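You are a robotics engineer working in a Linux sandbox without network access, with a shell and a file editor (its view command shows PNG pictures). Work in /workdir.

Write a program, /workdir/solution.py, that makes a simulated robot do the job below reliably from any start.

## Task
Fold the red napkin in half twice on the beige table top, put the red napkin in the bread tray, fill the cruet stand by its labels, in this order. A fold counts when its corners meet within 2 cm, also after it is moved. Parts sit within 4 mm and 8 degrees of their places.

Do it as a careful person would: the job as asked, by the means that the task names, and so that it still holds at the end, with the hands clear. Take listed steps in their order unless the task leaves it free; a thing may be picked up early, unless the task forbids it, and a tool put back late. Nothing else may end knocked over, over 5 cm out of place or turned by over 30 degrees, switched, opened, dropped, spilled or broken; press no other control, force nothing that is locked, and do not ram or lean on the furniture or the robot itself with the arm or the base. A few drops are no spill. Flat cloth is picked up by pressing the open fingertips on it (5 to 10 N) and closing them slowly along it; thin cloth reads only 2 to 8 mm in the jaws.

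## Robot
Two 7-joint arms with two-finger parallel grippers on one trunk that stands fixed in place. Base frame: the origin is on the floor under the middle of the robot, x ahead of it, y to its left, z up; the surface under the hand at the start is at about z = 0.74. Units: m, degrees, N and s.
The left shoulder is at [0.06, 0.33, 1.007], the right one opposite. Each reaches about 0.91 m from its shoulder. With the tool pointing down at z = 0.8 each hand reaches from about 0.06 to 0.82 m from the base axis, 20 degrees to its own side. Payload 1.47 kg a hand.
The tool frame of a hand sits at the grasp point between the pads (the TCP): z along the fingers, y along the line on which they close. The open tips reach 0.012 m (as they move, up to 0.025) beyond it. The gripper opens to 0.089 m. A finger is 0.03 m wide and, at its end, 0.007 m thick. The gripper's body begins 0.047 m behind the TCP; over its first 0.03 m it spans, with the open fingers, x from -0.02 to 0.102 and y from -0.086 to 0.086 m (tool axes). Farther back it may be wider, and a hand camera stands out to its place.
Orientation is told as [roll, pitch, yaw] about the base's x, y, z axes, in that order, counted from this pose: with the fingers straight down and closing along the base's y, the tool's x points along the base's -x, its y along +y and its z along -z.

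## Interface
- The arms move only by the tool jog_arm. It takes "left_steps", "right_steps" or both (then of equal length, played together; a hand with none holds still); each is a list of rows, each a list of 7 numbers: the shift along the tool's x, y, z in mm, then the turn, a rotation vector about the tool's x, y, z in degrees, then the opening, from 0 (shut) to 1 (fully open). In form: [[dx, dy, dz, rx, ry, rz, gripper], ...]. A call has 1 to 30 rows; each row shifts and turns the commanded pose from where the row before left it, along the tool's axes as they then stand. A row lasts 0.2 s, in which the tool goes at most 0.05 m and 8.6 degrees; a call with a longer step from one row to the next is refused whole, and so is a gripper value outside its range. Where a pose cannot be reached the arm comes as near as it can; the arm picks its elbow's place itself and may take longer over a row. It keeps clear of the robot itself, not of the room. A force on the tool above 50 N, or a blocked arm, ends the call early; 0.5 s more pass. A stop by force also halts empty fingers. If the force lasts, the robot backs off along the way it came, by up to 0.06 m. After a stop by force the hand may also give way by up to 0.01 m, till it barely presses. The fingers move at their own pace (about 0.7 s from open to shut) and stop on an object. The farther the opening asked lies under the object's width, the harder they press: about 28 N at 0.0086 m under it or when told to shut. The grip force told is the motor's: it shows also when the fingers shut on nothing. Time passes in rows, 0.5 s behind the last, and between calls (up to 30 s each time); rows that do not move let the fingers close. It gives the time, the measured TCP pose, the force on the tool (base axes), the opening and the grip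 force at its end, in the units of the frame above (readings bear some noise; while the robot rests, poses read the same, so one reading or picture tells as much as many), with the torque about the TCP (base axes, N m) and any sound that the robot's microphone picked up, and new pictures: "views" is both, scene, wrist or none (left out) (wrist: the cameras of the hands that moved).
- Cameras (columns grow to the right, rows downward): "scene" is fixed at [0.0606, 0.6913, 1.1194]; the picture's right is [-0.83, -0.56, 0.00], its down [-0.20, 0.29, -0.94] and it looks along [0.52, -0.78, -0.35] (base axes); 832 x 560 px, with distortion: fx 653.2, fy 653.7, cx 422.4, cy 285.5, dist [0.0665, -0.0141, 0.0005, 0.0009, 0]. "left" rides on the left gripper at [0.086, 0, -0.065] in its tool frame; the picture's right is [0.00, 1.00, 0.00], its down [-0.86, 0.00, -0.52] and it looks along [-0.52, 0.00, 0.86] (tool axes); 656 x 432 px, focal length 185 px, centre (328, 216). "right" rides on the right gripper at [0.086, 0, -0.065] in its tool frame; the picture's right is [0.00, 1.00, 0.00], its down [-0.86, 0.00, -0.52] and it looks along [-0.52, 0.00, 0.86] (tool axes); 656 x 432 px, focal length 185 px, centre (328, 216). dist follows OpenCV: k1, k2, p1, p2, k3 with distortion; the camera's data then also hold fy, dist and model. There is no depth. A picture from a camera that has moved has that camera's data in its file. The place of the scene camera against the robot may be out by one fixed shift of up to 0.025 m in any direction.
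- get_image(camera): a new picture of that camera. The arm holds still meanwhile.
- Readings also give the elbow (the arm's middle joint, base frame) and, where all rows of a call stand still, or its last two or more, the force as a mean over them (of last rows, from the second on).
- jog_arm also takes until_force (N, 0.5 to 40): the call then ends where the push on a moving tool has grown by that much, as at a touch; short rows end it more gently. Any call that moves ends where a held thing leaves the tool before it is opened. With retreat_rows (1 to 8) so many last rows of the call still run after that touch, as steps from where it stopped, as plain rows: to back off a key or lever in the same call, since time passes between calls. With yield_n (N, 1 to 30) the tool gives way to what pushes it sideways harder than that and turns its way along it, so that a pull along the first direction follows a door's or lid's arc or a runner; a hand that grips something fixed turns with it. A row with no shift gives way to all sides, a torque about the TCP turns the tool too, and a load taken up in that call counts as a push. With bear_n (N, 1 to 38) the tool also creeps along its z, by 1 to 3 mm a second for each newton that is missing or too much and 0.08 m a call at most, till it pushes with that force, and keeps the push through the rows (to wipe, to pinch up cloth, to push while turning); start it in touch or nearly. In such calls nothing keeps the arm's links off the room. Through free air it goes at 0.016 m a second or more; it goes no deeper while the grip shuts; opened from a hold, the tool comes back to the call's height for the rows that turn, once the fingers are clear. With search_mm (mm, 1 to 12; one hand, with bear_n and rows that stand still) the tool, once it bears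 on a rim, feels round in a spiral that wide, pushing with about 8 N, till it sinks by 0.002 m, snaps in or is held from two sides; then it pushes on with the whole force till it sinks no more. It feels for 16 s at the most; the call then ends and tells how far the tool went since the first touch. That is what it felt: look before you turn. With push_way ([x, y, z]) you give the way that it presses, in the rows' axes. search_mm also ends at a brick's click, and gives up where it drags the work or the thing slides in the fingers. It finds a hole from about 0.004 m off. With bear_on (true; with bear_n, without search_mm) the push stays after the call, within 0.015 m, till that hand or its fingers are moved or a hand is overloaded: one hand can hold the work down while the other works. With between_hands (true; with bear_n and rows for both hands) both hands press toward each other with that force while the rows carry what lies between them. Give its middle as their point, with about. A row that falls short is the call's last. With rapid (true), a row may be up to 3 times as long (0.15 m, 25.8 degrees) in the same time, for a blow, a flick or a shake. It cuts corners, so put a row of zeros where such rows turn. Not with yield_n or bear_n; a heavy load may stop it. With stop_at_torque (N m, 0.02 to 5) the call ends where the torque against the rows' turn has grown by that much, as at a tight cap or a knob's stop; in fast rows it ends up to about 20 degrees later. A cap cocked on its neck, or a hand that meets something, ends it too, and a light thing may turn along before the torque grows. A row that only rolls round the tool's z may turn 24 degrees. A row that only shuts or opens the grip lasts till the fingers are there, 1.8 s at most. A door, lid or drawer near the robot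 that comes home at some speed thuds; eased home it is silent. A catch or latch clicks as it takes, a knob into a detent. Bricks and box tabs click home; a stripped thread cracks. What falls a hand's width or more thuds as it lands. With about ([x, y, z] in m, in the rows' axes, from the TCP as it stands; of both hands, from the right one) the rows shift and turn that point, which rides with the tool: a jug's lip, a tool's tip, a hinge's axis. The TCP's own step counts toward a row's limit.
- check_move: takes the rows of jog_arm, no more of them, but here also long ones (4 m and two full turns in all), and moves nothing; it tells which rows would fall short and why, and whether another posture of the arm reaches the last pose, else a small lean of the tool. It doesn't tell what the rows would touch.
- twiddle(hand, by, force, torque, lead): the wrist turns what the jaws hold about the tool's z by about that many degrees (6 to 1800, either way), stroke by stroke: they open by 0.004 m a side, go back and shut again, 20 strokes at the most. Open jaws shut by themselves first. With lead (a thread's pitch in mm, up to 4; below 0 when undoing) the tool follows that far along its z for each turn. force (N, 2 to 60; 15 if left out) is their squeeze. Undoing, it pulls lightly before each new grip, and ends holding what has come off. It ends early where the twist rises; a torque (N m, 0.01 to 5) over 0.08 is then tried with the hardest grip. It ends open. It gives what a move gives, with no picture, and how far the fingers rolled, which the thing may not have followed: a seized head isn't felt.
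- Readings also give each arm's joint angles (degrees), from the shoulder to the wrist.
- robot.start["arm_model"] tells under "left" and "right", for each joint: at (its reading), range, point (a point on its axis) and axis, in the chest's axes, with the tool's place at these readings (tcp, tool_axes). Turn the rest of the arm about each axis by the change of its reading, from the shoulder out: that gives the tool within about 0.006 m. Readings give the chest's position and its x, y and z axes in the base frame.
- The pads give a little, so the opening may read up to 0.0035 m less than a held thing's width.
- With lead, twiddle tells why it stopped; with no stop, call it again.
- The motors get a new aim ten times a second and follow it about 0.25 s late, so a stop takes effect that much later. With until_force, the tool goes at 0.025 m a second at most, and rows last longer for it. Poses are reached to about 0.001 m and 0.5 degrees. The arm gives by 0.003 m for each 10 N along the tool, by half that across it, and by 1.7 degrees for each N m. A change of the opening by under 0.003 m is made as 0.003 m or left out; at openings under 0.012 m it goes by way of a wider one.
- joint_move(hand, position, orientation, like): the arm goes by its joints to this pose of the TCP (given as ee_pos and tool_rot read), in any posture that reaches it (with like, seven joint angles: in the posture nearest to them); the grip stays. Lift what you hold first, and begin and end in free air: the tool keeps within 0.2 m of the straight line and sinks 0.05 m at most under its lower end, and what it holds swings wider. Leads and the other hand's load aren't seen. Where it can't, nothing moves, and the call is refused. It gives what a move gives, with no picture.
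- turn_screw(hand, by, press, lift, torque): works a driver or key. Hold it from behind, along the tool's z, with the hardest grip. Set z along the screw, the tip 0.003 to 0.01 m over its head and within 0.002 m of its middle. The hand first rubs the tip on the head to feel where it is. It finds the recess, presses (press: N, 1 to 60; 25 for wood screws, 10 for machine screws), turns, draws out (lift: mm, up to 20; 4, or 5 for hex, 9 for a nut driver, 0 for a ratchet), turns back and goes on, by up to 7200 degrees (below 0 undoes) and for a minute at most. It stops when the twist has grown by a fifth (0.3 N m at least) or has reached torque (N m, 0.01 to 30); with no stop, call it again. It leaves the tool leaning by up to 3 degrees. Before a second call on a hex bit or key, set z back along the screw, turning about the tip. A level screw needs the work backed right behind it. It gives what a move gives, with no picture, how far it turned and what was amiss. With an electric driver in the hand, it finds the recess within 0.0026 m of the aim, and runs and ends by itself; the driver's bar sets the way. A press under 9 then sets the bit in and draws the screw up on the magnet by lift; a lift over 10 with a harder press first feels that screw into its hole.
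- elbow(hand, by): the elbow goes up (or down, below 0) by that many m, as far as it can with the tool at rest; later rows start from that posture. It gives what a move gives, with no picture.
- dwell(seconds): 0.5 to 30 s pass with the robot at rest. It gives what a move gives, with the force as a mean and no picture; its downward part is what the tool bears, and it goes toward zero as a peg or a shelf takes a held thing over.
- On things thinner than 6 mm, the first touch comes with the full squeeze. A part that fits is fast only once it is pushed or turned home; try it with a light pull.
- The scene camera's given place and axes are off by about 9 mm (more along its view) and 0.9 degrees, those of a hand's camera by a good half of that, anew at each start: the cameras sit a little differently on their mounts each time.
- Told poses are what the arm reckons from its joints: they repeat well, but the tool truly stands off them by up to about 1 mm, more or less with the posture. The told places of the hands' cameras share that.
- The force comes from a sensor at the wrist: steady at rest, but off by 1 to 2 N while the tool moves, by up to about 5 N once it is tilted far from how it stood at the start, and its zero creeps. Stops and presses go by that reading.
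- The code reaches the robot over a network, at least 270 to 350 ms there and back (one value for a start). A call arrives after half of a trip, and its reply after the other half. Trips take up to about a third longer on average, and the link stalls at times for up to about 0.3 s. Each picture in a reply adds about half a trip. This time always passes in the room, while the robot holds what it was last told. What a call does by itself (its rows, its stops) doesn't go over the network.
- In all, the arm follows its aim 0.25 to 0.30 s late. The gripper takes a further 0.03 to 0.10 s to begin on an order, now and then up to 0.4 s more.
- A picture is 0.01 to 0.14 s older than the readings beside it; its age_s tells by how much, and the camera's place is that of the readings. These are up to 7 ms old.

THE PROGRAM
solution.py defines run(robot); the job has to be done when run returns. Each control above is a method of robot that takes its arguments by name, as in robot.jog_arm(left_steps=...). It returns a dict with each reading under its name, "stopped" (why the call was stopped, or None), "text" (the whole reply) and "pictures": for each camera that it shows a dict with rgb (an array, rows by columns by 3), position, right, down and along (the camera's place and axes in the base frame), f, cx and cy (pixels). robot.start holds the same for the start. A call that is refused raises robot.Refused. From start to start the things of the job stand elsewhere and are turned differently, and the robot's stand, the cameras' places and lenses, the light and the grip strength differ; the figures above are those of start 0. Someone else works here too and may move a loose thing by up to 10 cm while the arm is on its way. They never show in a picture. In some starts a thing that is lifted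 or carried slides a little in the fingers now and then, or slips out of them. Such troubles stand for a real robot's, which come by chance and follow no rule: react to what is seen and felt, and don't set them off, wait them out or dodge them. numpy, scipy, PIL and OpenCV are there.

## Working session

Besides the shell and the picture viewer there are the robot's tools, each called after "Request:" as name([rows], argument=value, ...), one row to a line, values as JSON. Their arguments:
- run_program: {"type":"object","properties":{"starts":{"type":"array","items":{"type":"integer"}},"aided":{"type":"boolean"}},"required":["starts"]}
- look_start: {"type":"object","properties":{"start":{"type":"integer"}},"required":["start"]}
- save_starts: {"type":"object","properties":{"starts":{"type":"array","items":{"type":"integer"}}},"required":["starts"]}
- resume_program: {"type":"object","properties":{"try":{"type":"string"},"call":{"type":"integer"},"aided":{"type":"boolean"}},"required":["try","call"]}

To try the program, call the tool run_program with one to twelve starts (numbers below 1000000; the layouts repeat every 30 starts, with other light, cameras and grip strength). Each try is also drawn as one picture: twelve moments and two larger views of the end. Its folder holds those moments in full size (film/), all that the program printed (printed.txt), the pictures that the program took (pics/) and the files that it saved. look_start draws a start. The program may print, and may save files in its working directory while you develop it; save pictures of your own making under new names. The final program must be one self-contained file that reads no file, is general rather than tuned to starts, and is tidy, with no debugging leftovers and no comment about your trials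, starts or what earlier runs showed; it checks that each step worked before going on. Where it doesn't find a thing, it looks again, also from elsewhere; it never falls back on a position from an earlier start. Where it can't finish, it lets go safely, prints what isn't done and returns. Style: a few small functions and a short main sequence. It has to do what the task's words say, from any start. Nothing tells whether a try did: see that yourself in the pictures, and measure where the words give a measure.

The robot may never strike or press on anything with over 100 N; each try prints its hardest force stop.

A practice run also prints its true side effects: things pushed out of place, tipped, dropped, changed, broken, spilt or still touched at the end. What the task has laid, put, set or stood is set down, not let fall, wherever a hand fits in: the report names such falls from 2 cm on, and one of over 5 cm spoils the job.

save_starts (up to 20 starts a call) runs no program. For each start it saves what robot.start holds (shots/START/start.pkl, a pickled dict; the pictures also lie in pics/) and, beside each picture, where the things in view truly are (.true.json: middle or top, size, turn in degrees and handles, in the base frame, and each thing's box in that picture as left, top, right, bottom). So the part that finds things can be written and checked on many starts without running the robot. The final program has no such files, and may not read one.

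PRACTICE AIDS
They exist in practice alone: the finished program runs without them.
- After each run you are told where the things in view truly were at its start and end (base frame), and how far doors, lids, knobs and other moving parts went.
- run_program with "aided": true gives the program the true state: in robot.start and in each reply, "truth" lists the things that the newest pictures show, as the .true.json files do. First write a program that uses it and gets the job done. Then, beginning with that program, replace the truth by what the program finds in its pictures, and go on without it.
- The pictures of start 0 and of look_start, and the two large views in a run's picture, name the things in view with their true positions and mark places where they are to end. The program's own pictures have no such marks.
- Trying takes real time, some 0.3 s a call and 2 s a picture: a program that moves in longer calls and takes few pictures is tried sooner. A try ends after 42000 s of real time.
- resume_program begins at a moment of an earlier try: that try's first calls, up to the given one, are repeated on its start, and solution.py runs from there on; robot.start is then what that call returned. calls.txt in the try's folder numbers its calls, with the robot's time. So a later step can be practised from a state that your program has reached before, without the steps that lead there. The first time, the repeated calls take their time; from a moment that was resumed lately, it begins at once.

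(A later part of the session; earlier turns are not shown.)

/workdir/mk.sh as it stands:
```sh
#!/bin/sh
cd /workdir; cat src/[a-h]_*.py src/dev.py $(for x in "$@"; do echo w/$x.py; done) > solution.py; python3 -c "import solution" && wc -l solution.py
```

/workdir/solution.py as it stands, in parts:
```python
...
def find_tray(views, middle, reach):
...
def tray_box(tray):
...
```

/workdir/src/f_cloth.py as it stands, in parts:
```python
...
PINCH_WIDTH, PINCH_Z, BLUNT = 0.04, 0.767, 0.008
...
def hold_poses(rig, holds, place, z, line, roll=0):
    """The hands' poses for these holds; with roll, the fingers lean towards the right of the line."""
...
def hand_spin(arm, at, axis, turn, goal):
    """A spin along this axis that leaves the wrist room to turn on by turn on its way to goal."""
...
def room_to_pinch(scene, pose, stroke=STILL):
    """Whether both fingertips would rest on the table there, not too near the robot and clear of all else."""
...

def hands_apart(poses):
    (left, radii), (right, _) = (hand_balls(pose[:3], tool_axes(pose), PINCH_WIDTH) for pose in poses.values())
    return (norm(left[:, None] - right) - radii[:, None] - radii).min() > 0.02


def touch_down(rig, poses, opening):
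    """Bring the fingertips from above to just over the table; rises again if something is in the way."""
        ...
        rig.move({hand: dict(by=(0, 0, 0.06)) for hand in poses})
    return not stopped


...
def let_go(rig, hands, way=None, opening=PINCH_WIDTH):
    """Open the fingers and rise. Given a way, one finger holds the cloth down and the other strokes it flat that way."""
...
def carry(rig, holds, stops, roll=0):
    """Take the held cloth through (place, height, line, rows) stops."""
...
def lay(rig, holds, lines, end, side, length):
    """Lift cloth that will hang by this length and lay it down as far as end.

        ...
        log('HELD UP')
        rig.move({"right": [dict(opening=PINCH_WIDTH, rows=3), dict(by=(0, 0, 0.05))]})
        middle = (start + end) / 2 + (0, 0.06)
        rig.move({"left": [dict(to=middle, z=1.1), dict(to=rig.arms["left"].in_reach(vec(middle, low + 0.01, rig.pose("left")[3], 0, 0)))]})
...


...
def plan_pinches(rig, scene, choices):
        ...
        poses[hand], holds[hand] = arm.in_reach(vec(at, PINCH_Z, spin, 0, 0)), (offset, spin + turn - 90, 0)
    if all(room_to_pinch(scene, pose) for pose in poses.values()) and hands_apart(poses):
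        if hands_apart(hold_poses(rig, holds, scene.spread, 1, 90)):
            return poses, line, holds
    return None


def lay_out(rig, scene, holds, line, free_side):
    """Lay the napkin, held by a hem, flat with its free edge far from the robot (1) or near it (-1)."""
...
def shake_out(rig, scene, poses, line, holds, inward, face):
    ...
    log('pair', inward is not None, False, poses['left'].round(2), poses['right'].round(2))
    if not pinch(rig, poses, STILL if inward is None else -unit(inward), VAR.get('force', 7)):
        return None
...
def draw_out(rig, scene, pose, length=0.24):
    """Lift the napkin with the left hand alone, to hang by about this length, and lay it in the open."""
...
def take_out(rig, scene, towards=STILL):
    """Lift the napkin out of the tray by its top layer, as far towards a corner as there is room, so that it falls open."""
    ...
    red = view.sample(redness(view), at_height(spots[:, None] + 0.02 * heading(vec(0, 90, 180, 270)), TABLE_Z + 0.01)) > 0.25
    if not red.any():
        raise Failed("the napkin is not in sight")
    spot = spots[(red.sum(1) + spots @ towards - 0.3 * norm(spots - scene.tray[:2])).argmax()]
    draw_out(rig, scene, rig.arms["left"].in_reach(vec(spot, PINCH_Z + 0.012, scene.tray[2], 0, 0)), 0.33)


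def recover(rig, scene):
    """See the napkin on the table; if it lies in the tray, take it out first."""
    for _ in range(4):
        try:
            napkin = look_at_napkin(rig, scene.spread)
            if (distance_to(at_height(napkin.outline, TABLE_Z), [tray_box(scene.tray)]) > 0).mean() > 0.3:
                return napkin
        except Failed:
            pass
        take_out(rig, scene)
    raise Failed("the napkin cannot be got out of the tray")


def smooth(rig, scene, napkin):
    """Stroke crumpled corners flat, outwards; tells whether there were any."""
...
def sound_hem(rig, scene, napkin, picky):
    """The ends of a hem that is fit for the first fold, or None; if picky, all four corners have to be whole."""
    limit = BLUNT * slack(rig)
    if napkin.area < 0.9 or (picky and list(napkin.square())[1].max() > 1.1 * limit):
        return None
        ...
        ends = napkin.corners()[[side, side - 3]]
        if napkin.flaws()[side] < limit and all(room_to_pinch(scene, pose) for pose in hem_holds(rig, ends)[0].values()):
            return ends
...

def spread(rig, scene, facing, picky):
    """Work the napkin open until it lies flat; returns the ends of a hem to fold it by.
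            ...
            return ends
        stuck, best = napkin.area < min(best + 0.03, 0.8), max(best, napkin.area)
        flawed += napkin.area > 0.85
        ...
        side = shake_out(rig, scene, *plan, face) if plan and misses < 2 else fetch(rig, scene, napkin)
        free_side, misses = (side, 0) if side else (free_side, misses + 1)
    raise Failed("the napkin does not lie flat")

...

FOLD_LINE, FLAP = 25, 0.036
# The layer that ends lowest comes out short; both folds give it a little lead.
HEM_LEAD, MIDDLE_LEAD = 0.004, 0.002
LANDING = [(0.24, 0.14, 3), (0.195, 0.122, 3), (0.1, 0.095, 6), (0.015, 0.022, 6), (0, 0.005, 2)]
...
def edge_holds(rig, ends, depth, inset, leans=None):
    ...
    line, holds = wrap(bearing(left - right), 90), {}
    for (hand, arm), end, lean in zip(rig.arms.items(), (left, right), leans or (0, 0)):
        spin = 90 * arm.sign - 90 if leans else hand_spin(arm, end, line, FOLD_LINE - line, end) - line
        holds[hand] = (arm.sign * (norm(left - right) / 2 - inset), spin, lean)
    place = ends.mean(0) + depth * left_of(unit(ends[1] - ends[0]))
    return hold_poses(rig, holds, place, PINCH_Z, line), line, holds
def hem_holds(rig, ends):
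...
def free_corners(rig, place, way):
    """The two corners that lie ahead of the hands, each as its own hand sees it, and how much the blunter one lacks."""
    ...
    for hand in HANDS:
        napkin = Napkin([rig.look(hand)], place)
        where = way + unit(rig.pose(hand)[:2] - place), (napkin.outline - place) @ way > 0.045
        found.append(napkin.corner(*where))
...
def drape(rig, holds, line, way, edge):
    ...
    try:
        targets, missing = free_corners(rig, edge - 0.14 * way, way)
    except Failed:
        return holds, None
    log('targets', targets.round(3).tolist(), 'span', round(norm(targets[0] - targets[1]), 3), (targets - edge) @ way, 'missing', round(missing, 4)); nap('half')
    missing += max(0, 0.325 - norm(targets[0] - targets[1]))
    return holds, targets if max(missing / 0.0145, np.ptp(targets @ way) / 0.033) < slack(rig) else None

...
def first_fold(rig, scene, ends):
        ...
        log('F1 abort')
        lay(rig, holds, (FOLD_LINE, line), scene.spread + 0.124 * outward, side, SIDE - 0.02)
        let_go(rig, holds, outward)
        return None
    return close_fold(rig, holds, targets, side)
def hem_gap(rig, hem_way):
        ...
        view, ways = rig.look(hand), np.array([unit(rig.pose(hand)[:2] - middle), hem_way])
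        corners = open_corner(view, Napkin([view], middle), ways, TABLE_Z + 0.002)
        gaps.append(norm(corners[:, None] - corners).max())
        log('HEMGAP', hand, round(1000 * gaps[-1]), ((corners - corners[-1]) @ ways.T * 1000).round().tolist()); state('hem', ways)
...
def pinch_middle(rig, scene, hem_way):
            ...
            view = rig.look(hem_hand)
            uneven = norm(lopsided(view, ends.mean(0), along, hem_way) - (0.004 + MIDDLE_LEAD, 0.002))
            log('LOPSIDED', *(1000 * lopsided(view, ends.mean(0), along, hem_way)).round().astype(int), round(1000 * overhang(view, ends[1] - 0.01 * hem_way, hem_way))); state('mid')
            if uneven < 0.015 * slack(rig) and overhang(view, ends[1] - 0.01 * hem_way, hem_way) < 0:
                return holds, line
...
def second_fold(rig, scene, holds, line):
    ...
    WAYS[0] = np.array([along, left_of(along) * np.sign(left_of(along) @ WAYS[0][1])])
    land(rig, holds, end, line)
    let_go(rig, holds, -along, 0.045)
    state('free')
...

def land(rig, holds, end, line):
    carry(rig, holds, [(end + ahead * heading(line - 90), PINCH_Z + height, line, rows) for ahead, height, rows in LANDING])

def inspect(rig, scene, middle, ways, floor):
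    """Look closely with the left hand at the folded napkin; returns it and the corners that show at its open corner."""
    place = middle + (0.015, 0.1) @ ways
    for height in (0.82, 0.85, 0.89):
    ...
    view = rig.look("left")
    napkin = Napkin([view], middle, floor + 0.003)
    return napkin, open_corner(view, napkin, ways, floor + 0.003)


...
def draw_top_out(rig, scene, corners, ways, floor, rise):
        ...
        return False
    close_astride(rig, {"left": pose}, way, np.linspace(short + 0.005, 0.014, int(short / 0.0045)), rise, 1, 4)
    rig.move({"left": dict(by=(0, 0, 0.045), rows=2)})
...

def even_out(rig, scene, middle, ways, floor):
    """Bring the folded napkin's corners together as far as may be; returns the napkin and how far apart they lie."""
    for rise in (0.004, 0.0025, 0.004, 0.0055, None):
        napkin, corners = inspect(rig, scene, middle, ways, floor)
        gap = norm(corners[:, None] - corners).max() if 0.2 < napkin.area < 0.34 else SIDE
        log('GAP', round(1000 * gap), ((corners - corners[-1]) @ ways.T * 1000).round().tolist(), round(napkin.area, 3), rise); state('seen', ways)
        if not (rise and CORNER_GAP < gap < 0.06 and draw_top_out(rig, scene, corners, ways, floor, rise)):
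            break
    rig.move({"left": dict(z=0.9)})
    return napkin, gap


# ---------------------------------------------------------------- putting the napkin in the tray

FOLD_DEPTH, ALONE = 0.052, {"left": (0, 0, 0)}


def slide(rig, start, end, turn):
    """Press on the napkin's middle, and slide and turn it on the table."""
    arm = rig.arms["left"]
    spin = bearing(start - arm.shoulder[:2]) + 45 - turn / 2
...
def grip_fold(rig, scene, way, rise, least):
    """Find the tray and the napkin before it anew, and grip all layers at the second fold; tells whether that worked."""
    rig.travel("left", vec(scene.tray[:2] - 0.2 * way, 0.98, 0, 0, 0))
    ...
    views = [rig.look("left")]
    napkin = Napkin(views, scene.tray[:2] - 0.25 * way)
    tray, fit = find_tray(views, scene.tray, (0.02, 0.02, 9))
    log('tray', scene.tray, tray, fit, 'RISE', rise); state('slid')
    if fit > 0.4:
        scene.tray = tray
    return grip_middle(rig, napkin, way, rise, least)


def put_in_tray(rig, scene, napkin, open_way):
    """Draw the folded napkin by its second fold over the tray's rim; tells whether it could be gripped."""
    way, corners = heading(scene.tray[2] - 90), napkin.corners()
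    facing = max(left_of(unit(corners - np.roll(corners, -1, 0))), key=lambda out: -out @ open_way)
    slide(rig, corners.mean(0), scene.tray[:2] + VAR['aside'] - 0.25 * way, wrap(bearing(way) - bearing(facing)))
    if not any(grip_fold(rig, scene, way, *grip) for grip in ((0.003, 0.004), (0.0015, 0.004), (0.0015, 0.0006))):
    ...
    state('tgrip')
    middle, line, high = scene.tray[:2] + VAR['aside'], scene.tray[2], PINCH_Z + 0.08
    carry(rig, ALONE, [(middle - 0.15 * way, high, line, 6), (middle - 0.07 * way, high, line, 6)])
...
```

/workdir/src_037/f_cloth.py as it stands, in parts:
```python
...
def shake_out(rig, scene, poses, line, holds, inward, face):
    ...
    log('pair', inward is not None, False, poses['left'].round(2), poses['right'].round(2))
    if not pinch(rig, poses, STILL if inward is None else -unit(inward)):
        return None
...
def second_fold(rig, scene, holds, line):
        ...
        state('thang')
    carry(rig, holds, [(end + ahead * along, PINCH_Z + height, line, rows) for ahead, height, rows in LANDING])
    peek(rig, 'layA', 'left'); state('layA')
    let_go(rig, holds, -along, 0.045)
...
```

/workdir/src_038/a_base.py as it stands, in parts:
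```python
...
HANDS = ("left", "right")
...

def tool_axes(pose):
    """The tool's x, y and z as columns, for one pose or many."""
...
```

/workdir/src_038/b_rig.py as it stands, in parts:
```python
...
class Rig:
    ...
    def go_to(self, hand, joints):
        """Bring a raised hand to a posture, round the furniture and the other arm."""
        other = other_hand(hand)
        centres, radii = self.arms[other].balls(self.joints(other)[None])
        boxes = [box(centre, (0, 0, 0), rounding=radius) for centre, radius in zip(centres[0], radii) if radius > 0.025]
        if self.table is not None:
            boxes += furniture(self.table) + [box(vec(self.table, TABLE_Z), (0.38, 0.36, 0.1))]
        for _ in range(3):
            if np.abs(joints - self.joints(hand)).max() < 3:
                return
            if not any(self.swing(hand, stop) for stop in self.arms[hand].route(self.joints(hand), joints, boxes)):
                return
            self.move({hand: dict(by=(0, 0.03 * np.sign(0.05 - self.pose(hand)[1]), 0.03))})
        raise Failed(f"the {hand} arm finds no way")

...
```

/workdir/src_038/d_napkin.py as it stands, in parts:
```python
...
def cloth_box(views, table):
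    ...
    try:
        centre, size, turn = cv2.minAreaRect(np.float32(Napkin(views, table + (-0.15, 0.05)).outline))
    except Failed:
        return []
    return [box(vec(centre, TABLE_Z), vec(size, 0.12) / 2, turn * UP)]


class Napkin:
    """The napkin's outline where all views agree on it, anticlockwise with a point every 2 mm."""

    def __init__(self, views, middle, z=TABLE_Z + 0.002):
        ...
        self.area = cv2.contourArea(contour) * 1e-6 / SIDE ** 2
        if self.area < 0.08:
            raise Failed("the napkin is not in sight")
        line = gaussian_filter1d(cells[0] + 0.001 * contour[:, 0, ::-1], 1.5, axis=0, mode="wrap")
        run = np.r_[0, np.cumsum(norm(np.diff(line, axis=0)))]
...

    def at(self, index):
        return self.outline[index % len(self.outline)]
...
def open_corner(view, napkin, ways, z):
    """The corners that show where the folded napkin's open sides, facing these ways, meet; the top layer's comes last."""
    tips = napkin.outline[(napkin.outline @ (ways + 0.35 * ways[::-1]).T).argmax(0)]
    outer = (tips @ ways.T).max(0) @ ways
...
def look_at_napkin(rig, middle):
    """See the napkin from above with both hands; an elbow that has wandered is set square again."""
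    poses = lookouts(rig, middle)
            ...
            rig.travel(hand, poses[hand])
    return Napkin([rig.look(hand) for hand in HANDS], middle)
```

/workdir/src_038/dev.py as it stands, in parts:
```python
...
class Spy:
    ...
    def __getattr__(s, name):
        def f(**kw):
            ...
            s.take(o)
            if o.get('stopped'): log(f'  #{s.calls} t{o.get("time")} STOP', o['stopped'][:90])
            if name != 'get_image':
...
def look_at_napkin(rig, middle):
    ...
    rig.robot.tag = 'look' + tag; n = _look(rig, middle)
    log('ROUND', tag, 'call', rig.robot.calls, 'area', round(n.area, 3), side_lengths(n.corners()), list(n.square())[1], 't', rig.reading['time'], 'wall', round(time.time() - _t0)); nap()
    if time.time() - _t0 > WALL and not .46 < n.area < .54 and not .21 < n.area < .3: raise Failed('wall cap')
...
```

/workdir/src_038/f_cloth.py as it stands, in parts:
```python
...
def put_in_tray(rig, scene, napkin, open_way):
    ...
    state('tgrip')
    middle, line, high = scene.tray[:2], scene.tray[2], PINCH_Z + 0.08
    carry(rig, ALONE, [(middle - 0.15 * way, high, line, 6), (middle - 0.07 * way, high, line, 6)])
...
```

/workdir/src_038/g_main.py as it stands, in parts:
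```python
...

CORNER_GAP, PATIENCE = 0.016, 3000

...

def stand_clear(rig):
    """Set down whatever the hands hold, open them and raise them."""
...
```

```bash
cd /workdir; cp -r src src_039; cat > w/e40.py <<'E'
exec(open('w/ed.py').read())
F='src/f_cloth.py'; N='src/d_napkin.py'; B='src/b_rig.py'; G='src/g_main.py'
sub(F,'''def hands_apart(poses):
    (left, radii), (right, _) = (hand_balls(pose[:3], tool_axes(pose), PINCH_WIDTH) for pose in poses.values())
    return (norm(left[:, None] - right) - radii[:, None] - radii).min() > 0.02
''','''def arms_apart(rig, poses):
    """Whether the hands have room side by side, and their forearms too with the elbows a little out."""
    (left, radii), (right, _) = (arm.balls(arm.inverse(poses[hand][None], 0)[0], PINCH_WIDTH) for hand, arm in rig.arms.items())
    radii = np.minimum(radii, 0.047)
    return (norm(left[0, :, None] - right[0]) - radii[:, None] - radii).min() > 0.02
''')
sub(F,'''    if all(room_to_pinch(scene, pose) for pose in poses.values()) and hands_apart(poses):
        if hands_apart(hold_poses(rig, holds, scene.spread, 1, 90)):
            return poses, line, holds
    return None
''','''    if can_pinch(rig, scene, poses) and arms_apart(rig, hold_poses(rig, holds, scene.spread, 1, 90)):
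        return poses, line, holds
    return None
''')
sub(F,'''def touch_down(rig, poses, opening):''','''def can_pinch(rig, scene, poses):
    return all(room_to_pinch(scene, pose) for pose in poses.values()) and arms_apart(rig, poses)


def touch_down(rig, poses, opening):''')
sub(F,'''        rig.move({"right": [dict(opening=PINCH_WIDTH, rows=3), dict(by=(0, 0, 0.05))]})
''','''        rig.move({"right": [dict(opening=PINCH_WIDTH, rows=3), dict(by=(0, -0.12, 0.03))]}, step=0.02)
''')
sub(F,"STILL if inward is None else -unit(inward), VAR.get('force', 7))","STILL if inward is None else -unit(inward))")
sub(F,'''    if not red.any():
        raise Failed("the napkin is not in sight")
    spot = spots[(red.sum(1) + spots @ towards - 0.3 * norm(spots - scene.tray[:2])).argmax()]
    draw_out(rig, scene, rig.arms["left"].in_reach(vec(spot, PINCH_Z + 0.012, scene.tray[2], 0, 0)), 0.33)
''','''    if red.any():
        spot = spots[(red.sum(1) + spots @ towards - 0.3 * norm(spots - scene.tray[:2])).argmax()]
        draw_out(rig, scene, rig.arms["left"].in_reach(vec(spot, PINCH_Z + 0.012, scene.tray[2], 0, 0)), 0.33)
    gather(rig, scene.spread)
''')
cut(F,'def recover(rig, scene):','def smooth(','''def recover(rig, scene):
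    """See the napkin on the table; if it is not there, look in the tray and take it out."""
    for _ in range(4):
        napkin = look_at_napkin(rig, scene.spread)
        if napkin and (distance_to(at_height(napkin.outline, TABLE_Z), [tray_box(scene.tray)]) > 0).mean() > 0.3:
            return napkin
        take_out(rig, scene)
    raise Failed("the napkin is not to be seen on the table")


''')
sub(F,'''    limit = BLUNT * slack(rig)
    if napkin.area < 0.9 or (picky and list(napkin.square())[1].max() > 1.1 * limit):''','''    limit = 0.012 * slack(rig)
    if napkin.area < 0.9 or (picky and list(napkin.square())[1].max() > limit):''')
sub(F,'''and all(room_to_pinch(scene, pose) for pose in hem_holds(rig, ends)[0].values()):''','''and can_pinch(rig, scene, hem_holds(rig, ends)[0]):''')
cut(F,'def spread(rig, scene, facing, picky):','        stuck, best =','''def spread(rig, scene, facing, setbacks):
    """Work the napkin open until it lies flat; returns the ends of a hem to fold it by.

    If it is folded, facing is the way that its top layer's free edge faces. After a setback in the first fold
    it has to lie better, and after every second one it is laid out anew in any case.
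    """
    free_side, best, flawed, misses, fresh = 0, 0, 0, 0, setbacks % 2 or not setbacks
    while rig.reading["time"] < 1.3 * PATIENCE:
        released = np.array([rig.pose(hand)[:2] for hand in HANDS])
        napkin, picky = recover(rig, scene), setbacks and flawed < 4
        ends = sound_hem(rig, scene, napkin, picky)
        if ends is None and napkin.area > 0.85 and (setbacks or flawed) and smooth(rig, scene, napkin):
            napkin = recover(rig, scene)
            ends = sound_hem(rig, scene, napkin, picky)
        if ends is not None and fresh:
            return ends
''')
sub(F,'''        free_side, misses = (side, 0) if side else (free_side, misses + 1)
    raise Failed("the napkin does not lie flat")''','''        free_side, misses, fresh = (side, 0, True) if side else (free_side, misses + 1, fresh)
    raise Failed("the napkin could not be laid flat and folded in time")''')
sub(F,'''FOLD_LINE, FLAP = 25, 0.036''','''FOLD_LINE, FLAP = 25, 0.04''')
sub(F,'HEM_LEAD, MIDDLE_LEAD = 0.004, 0.002','HEM_LEAD, MIDDLE_LEAD = 0.0075, 0.0035')
sub(F,'''        spin = 90 * arm.sign - 90 if leans else hand_spin(arm, end, line, FOLD_LINE - line, end) - line
        holds[hand] = (arm.sign * (norm(left - right) / 2 - inset), spin, lean)
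''','''        holds[hand] = (arm.sign * (norm(left - right) / 2 - inset), 90 * arm.sign - 90 if leans else 0, lean)
''')
sub(F,'''    for (hand, arm), end, lean in zip(rig.arms.items(), (left, right), leans or (0, 0)):''','''    for (hand, arm), lean in zip(rig.arms.items(), leans or (0, 0)):''')
sub(F,'''        napkin = Napkin([rig.look(hand)], place)
        where =''','''        if not (napkin := Napkin([rig.look(hand)], place)):
            return None, SIDE
        where =''')
sub(F,'''    try:
        targets, missing = free_corners(rig, edge - 0.14 * way, way)
    except Failed:
        return holds, None
''','''    targets, missing = free_corners(rig, edge - 0.14 * way, way)
    if targets is None:
        return holds, None
''')
sub(F,'max(missing / 0.0145, np.ptp(targets @ way) / 0.033)','max(missing / 0.02, np.ptp(targets @ way) / 0.04)')
sub(F,'''        lay(rig, holds, (FOLD_LINE, line), scene.spread + 0.124 * outward, side, SIDE - 0.02)
        let_go(rig, holds, outward)
''','''        lay_out(rig, scene, holds, FOLD_LINE, 1)
''')
sub(F,'''        corners = open_corner(view, Napkin([view], middle), ways, TABLE_Z + 0.002)
''','''        if not (napkin := Napkin([view], middle)):
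            return SIDE
        corners = open_corner(view, napkin, ways, TABLE_Z + 0.002)
''')
sub(F,'(0.004 + MIDDLE_LEAD, 0.002))','(MIDDLE_LEAD, 0.001))')
sub(F,'uneven < 0.015 * slack(rig)','uneven < 0.014 * slack(rig)')
sub(F,'''    land(rig, holds, end, line)
''','''    carry(rig, holds, [(end + ahead * along, PINCH_Z + height, line, rows) for ahead, height, rows in LANDING])
''')
cut(F,'def land(rig','def inspect(','')
cut(F,'def inspect(','    place = middle','''def inspect(rig, scene, middle, ways, floor):
    """Look closely with the left hand at the open corner of the folded napkin; returns the view and the napkin."""
''')
sub(F,'''    napkin = Napkin([view], middle, floor + 0.003)
    return napkin, open_corner(view, napkin, ways, floor + 0.003)
''','''    return view, Napkin([view], middle, floor + 0.003)
''')
sub(F,'np.linspace(short + 0.005, 0.014, int(short / 0.0045))','np.linspace(short + 0.011, 0.011, int(short / 0.004) + 1)')
cut(F,'def even_out(','# -----','''def even_out(rig, scene, middle, ways, floor):
    """Bring the folded napkin's corners together as far as may be; returns the napkin and how far apart they lie."""
    gap = SIDE
    for rise in (0.003, 0.0015, 0.004, None):
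        view, napkin = inspect(rig, scene, middle, ways, floor)
        if not 0.2 < napkin.area < 0.34:
            gap = SIDE
            log('GAP', 320, napkin.area); state('seen', ways)
            break
        ways = turned_by(ways, wrap(bearing(napkin.diagonals()[0]) + 45 - bearing(ways[0]), 0, 90))
        corners = open_corner(view, napkin, ways, floor + 0.003)
        gap = norm(corners[:, None] - corners).max()
        log('GAP', round(1000 * gap), ((corners - corners[-1]) @ ways.T * 1000).round().tolist(), round(napkin.area, 3), rise); state('seen', ways)
        if not (rise and CORNER_GAP < gap < 0.05 and draw_top_out(rig, scene, corners, ways, floor, rise)):
            break
    rig.move({"left": dict(z=0.9)})
    return napkin, gap


''')
sub(F,'''    gap = SIDE
    for rise in (0.003''','''    for rise in (0.003''')
sub(F,'''    napkin = Napkin(views, scene.tray[:2] - 0.25 * way)
    tray, fit = find_tray(views, scene.tray, (0.02, 0.02, 9))
    log('tray', scene.tray, tray, fit, 'RISE', rise); state('slid')
    if fit > 0.4:
        scene.tray = tray
    return grip_middle(rig, napkin, way, rise, least)''','''    napkin = Napkin(views, scene.tray[:2] - 0.25 * way)
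    state('slid')
    return 0.2 < napkin.area < 0.34 and grip_middle(rig, napkin, way, rise, least)''')
sub(F,'''    """Find the tray and the napkin before it anew, and grip all layers at the second fold; tells whether that worked."""''','''    """Find the napkin before the tray anew, and grip all layers at the second fold; tells whether that worked."""''')
sub(F,'''def put_in_tray(rig, scene, napkin, open_way):
    """Draw the folded napkin by its second fold over the tray's rim; tells whether it could be gripped."""
''','''def look_at_tray(rig, scene):
    """Find the tray anew, from before it and if need be from above it."""
    for ahead, reach in ((0.12, 0.02), (0.03, 0.12)):
        rig.travel("left", vec(scene.tray[:2] + (0, ahead), 0.98, 0, 0, 0))
        rig.move({"left": dict(opening=OPEN)})
        rig.robot.tag = 'tray'
        tray, fit = find_tray([rig.look("left")], scene.tray, (reach, reach, 9 + 150 * reach))
        log('tray', scene.tray, tray, round(fit, 2), TRUTH.get('bread tray', {}).get('centre'))
        if fit > 0.45:
            scene.tray = tray
            return
    raise Failed("the bread tray is not in sight")


def lies_in(tray, napkin):
    return bool(napkin) and np.abs((napkin.outline - tray[:2]) @ heading(tray[2] + vec(0, 90)).T).max() < 0.12


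def put_in_tray(rig, scene, napkin, open_way):
    """Draw the folded napkin by its second fold over the tray's rim; tells whether it could be gripped."""
    look_at_tray(rig, scene)
''')
sub(F,"scene.tray[:2] + VAR['aside'] - 0.25 * way","scene.tray[:2] - 0.25 * way")
sub(F,"scene.tray[:2] + VAR['aside'], scene.tray[2]","scene.tray[:2], scene.tray[2]")
sub('src/a_base.py','''def tool_axes(pose):''','''def turned_by(ways, angle):
    return heading(bearing(ways) + angle)


def tool_axes(pose):''')
sub(N,'ways + 0.35 * ways[::-1]','ways + 0.2 * ways[::-1]')
sub(N,'''    try:
        centre, size, turn = cv2.minAreaRect(np.float32(Napkin(views, table + (-0.15, 0.05)).outline))
    except Failed:
        return []
''','''    if not (napkin := Napkin(views, table + (-0.15, 0.05))):
        return []
    centre, size, turn = cv2.minAreaRect(np.float32(napkin.outline))
''')
sub(N,'''anticlockwise with a point every 2 mm."""''','''anticlockwise with a point every 2 mm; false if not in sight."""''')
sub(N,'''        if self.area < 0.08:
            raise Failed("the napkin is not in sight")
''','')
sub(N,'''    def at(self, index):''','''    def __bool__(self):
        return self.area > 0.08

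    def at(self, index):''')
cut(N,'    """See the napkin from above with both hands;','    return Napkin([rig.look','''    """See the napkin from above with both hands; arms that are held up or whose elbows have wandered are set square again."""
    stopped = rig.move({hand: dict(to=pose, opening=OPEN) for hand, pose in lookouts(rig, middle).items()})
    if stopped or max(abs(rig.joints(hand)[2]) for hand in HANDS) > 35:
        log('  ELBOW', stopped, *(rig.joints(hand).round() for hand in HANDS))
        rig.move({hand: dict(z=max(rig.pose(hand)[2], 0.95), opening=OPEN) for hand in HANDS})
        gather(rig, middle)
''')
sub(B,'''        other = other_hand(hand)
        centres, radii = self.arms[other].balls(self.joints(other)[None])
        boxes = [box(centre, (0, 0, 0), rounding=radius) for centre, radius in zip(centres[0], radii) if radius > 0.025]
        if self.table is not None:
            boxes += furniture(self.table) + [box(vec(self.table, TABLE_Z), (0.38, 0.36, 0.1))]
        for _ in range(3):
            if np.abs(joints - self.joints(hand)).max() < 3:
                return
''','''        other = other_hand(hand)
        for _ in range(4):
            if np.abs(joints - self.joints(hand)).max() < 3:
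                return
            centres, radii = self.arms[other].balls(self.joints(other)[None])
            boxes = [box(centre, (0, 0, 0), rounding=radius) for centre, radius in zip(centres[0], radii) if radius > 0.025]
            if self.table is not None:
                boxes += furniture(self.table) + [box(vec(self.table, TABLE_Z), (0.38, 0.36, 0.1))]
''')
sub(B,'''            self.move({hand: dict(by=(0, 0.03 * np.sign(0.05 - self.pose(hand)[1]), 0.03))})
''','''            if norm(self.pose(hand)[:3] - self.pose(other)[:3]) < 0.3:
                self.move({other: dict(by=(0, 0.08 * self.arms[other].sign, 0.02))}, step=0.02)
            else:
                self.move({hand: dict(by=(0, 0.03 * np.sign(0.05 - self.pose(hand)[1]), 0.03))})
''')
cut(G,'CORNER_GAP, PATIENCE','def stand_clear','''CORNER_GAP, PATIENCE = 0.017, 1500


def slack(rig):
    """By what factor the checks on a fold are eased: a little as time goes on, and wholly once patience runs out."""
    return np.interp(rig.reading["time"], (0.6 * PATIENCE, PATIENCE, PATIENCE + 1), (1, 1.15, 15))


def fold_twice(rig, scene):
    """Fold the napkin, and open it again, until its corners meet; returns it and the ways that its open sides face."""
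    facing, setbacks = None, 0
    while True:
        facing = hem_way = first_fold(rig, scene, spread(rig, scene, facing, setbacks))
        setbacks = setbacks + 1 if hem_way is None else 0
        if not setbacks and hem_gap(rig, hem_way) < 0.021 * slack(rig) and (held := pinch_middle(rig, scene, hem_way)):
            middle, facing = second_fold(rig, scene, *held)
            ways = np.array([facing, left_of(facing) * np.sign(left_of(facing) @ hem_way)])
            napkin, gap = even_out(rig, scene, middle, ways, TABLE_Z)
            if gap < CORNER_GAP * slack(rig):
                log('TABLE OK', rig.reading['time'])
                return napkin, ways
            gather(rig, scene.spread)


def fold_into_tray(rig, scene):
    """Fold the napkin and lay it in the tray, anew if its corners part on the way; returns how far apart they lie."""
    while True:
        gather(rig, scene.spread)
        napkin, ways = fold_twice(rig, scene)
        if put_in_tray(rig, scene, napkin, ways[0]):
            ways = turned_by(ways, scene.tray[2] + 90 - bearing(ways[0]))
            napkin, gap = even_out(rig, scene, scene.tray[:2], ways, TABLE_Z + 0.004)
            if gap < CORNER_GAP * slack(rig) and lies_in(scene.tray, napkin):
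                log('DONE x', round(1000 * gap), rig.reading['time'])
                return gap
            take_out(rig, scene, ways.sum(0))


''')
sub('src/dev.py',"log(f'  #{s.calls} t{o.get(\"time\")} STOP', o['stopped'][:90])","log(f'  #{s.calls} t{o.get(\"time\")} STOP', o['stopped'][:90], *([(o[h + '_ee_pos'], o[h + '_wrist_force'], o[h + '_joint angles']) for h in HANDS] if 'limit' in o['stopped'] or 'blocked' in o['stopped'] else []))")
cut('src/dev.py',"    log('ROUND', tag","    return n\n","""    log('ROUND', tag, 'call', rig.robot.calls, 'area', round(n.area, 3), *((side_lengths(n.corners()), list(n.square())[1]) if n else ()), 't', rig.reading['time'], 'wall', round(time.time() - _t0)); nap()
    if time.time() - _t0 > WALL and not .46 < n.area < .54 and not .21 < n.area < .3: raise Failed('wall cap')
""")
E
cat w/ed.py; python3 w/e40.py && cat > w/x14.py <<'E'
_Rig=Rig
class Rig(_Rig):
    def __init__(s,robot): super().__init__(robot); robot.rig=s
_run=run; _ff=fill_stand; _pm=hem_gap
def hem_gap(rig,hem): state('f1',np.array([heading(wrap(bearing(hem)+90,0,180)),hem])); return _pm(rig,hem)
def run(robot):
    global WALL
    WALL=6300; spy=Spy(robot)
    try: _run(spy)
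    except Exception: log(traceback.format_exc())
    state('end'); log('FINISH t',spy.last['time'],'wall',round(time.time()-_t0))
E
./mk.sh x14; python3 w/undef.py solution.py; grep -n 'hands_apart\|VAR\|hand_spin' src/[a-h]_*.py
```

```text
def sub(f,a,b,n=1):
    f='/workdir/src/'+f; s=open(f).read(); assert a in s,(f,a); open(f,'w').write(s.replace(a,b,n))
def cut(f,a,b,new=''):
    f='/workdir/src/'+f; s=open(f).read(); i=s.index(a); j=s.index(b,i) if b else len(s); open(f,'w').write(s[:i]+new+s[j:])
1790 solution.py
unused ['run', 'traceback', 'devrig', 'ROUNDS', 'TRY']
src/f_cloth.py:21:def hand_spin(arm, at, axis, turn, goal):
src/f_cloth.py:38:def hands_apart(poses):
src/f_cloth.py:204:        spin = hand_spin(arm, at, bearing(out), turn, scene.spread + (-0.15, offset))
src/f_cloth.py:206:    if all(room_to_pinch(scene, pose) for pose in poses.values()) and hands_apart(poses):
src/f_cloth.py:207:        if hands_apart(hold_poses(rig, holds, scene.spread, 1, 90)):
src/f_cloth.py:222:    if not pinch(rig, poses, STILL if inward is None else -unit(inward), VAR.get('force', 7)):
src/f_cloth.py:366:        spin = 90 * arm.sign - 90 if leans else hand_spin(arm, end, line, FOLD_LINE - line, end) - line
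src/f_cloth.py:639:    slide(rig, corners.mean(0), scene.tray[:2] + VAR['aside'] - 0.25 * way, wrap(bearing(way) - bearing(facing)))
src/f_cloth.py:643:    middle, line, high = scene.tray[:2] + VAR['aside'], scene.tray[2], PINCH_Z + 0.08Traceback (most recent call last):
  File "/workdir/w/e40.py", line 3, in <module>
    sub(F,'''def hands_apart(poses):
    ~~~^^^^^^^^^^^^^^^^^^^^^^^^^^^^^
        (left, radii), (right, _) = (hand_balls(pose[:3], tool_axes(pose), PINCH_WIDTH) for pose in poses.values())
        ^^^^^^^^^^^^^^^^^^^^^^^^^^^^^^^^^^^^^^^^^^^^^^^^^^^^^^^^^^^^^^^^^^^^^^^^^^^^^^^^^^^^^^^^^^^^^^^^^^^^^^^^^^^
    ...<5 lines>...
        return (norm(left[0, :, None] - right[0]) - radii[:, None] - radii).min() > 0.02
        ^^^^^^^^^^^^^^^^^^^^^^^^^^^^^^^^^^^^^^^^^^^^^^^^^^^^^^^^^^^^^^^^^^^^^^^^^^^^^^^^
    ''')
    ^^^^
  File "<string>", line 2, in sub
FileNotFoundError: [Errno 2] No such file or directory: '/workdir/src/src/f_cloth.py'
cat: w/x14.py: No such file or directory
```

```bash
cd /workdir; ls; ls src src_039; diff -r src src_039 && echo same; cat w/ed.py; wc -l src/*.py w/e40.py
```

```text
mk.sh
pics
runs
shots
solution.py
src
src_030
src_031
src_032
src_033
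src_034
src_035
src_036
src_037
src_038
src_039
start0
w
src:
a_base.py
b_rig.py
c_find.py
d_napkin.py
dev.py
e_cruets.py
f_cloth.py
g_main.py

src_039:
a_base.py
b_rig.py
c_find.py
d_napkin.py
dev.py
e_cruets.py
f_cloth.py
g_main.py
same
def sub(f,a,b,n=1):
    f='/workdir/src/'+f; s=open(f).read(); assert a in s,(f,a); open(f,'w').write(s.replace(a,b,n))
def cut(f,a,b,new=''):
    f='/workdir/src/'+f; s=open(f).read(); i=s.index(a); j=s.index(b,i) if b else len(s); open(f,'w').write(s[:i]+new+s[j:])
   185 src/a_base.py
   212 src/b_rig.py
   174 src/c_find.py
   152 src/d_napkin.py
    79 src/dev.py
   276 src/e_cruets.py
   649 src/f_cloth.py
    63 src/g_main.py
   267 w/e40.py
  2057 total
```

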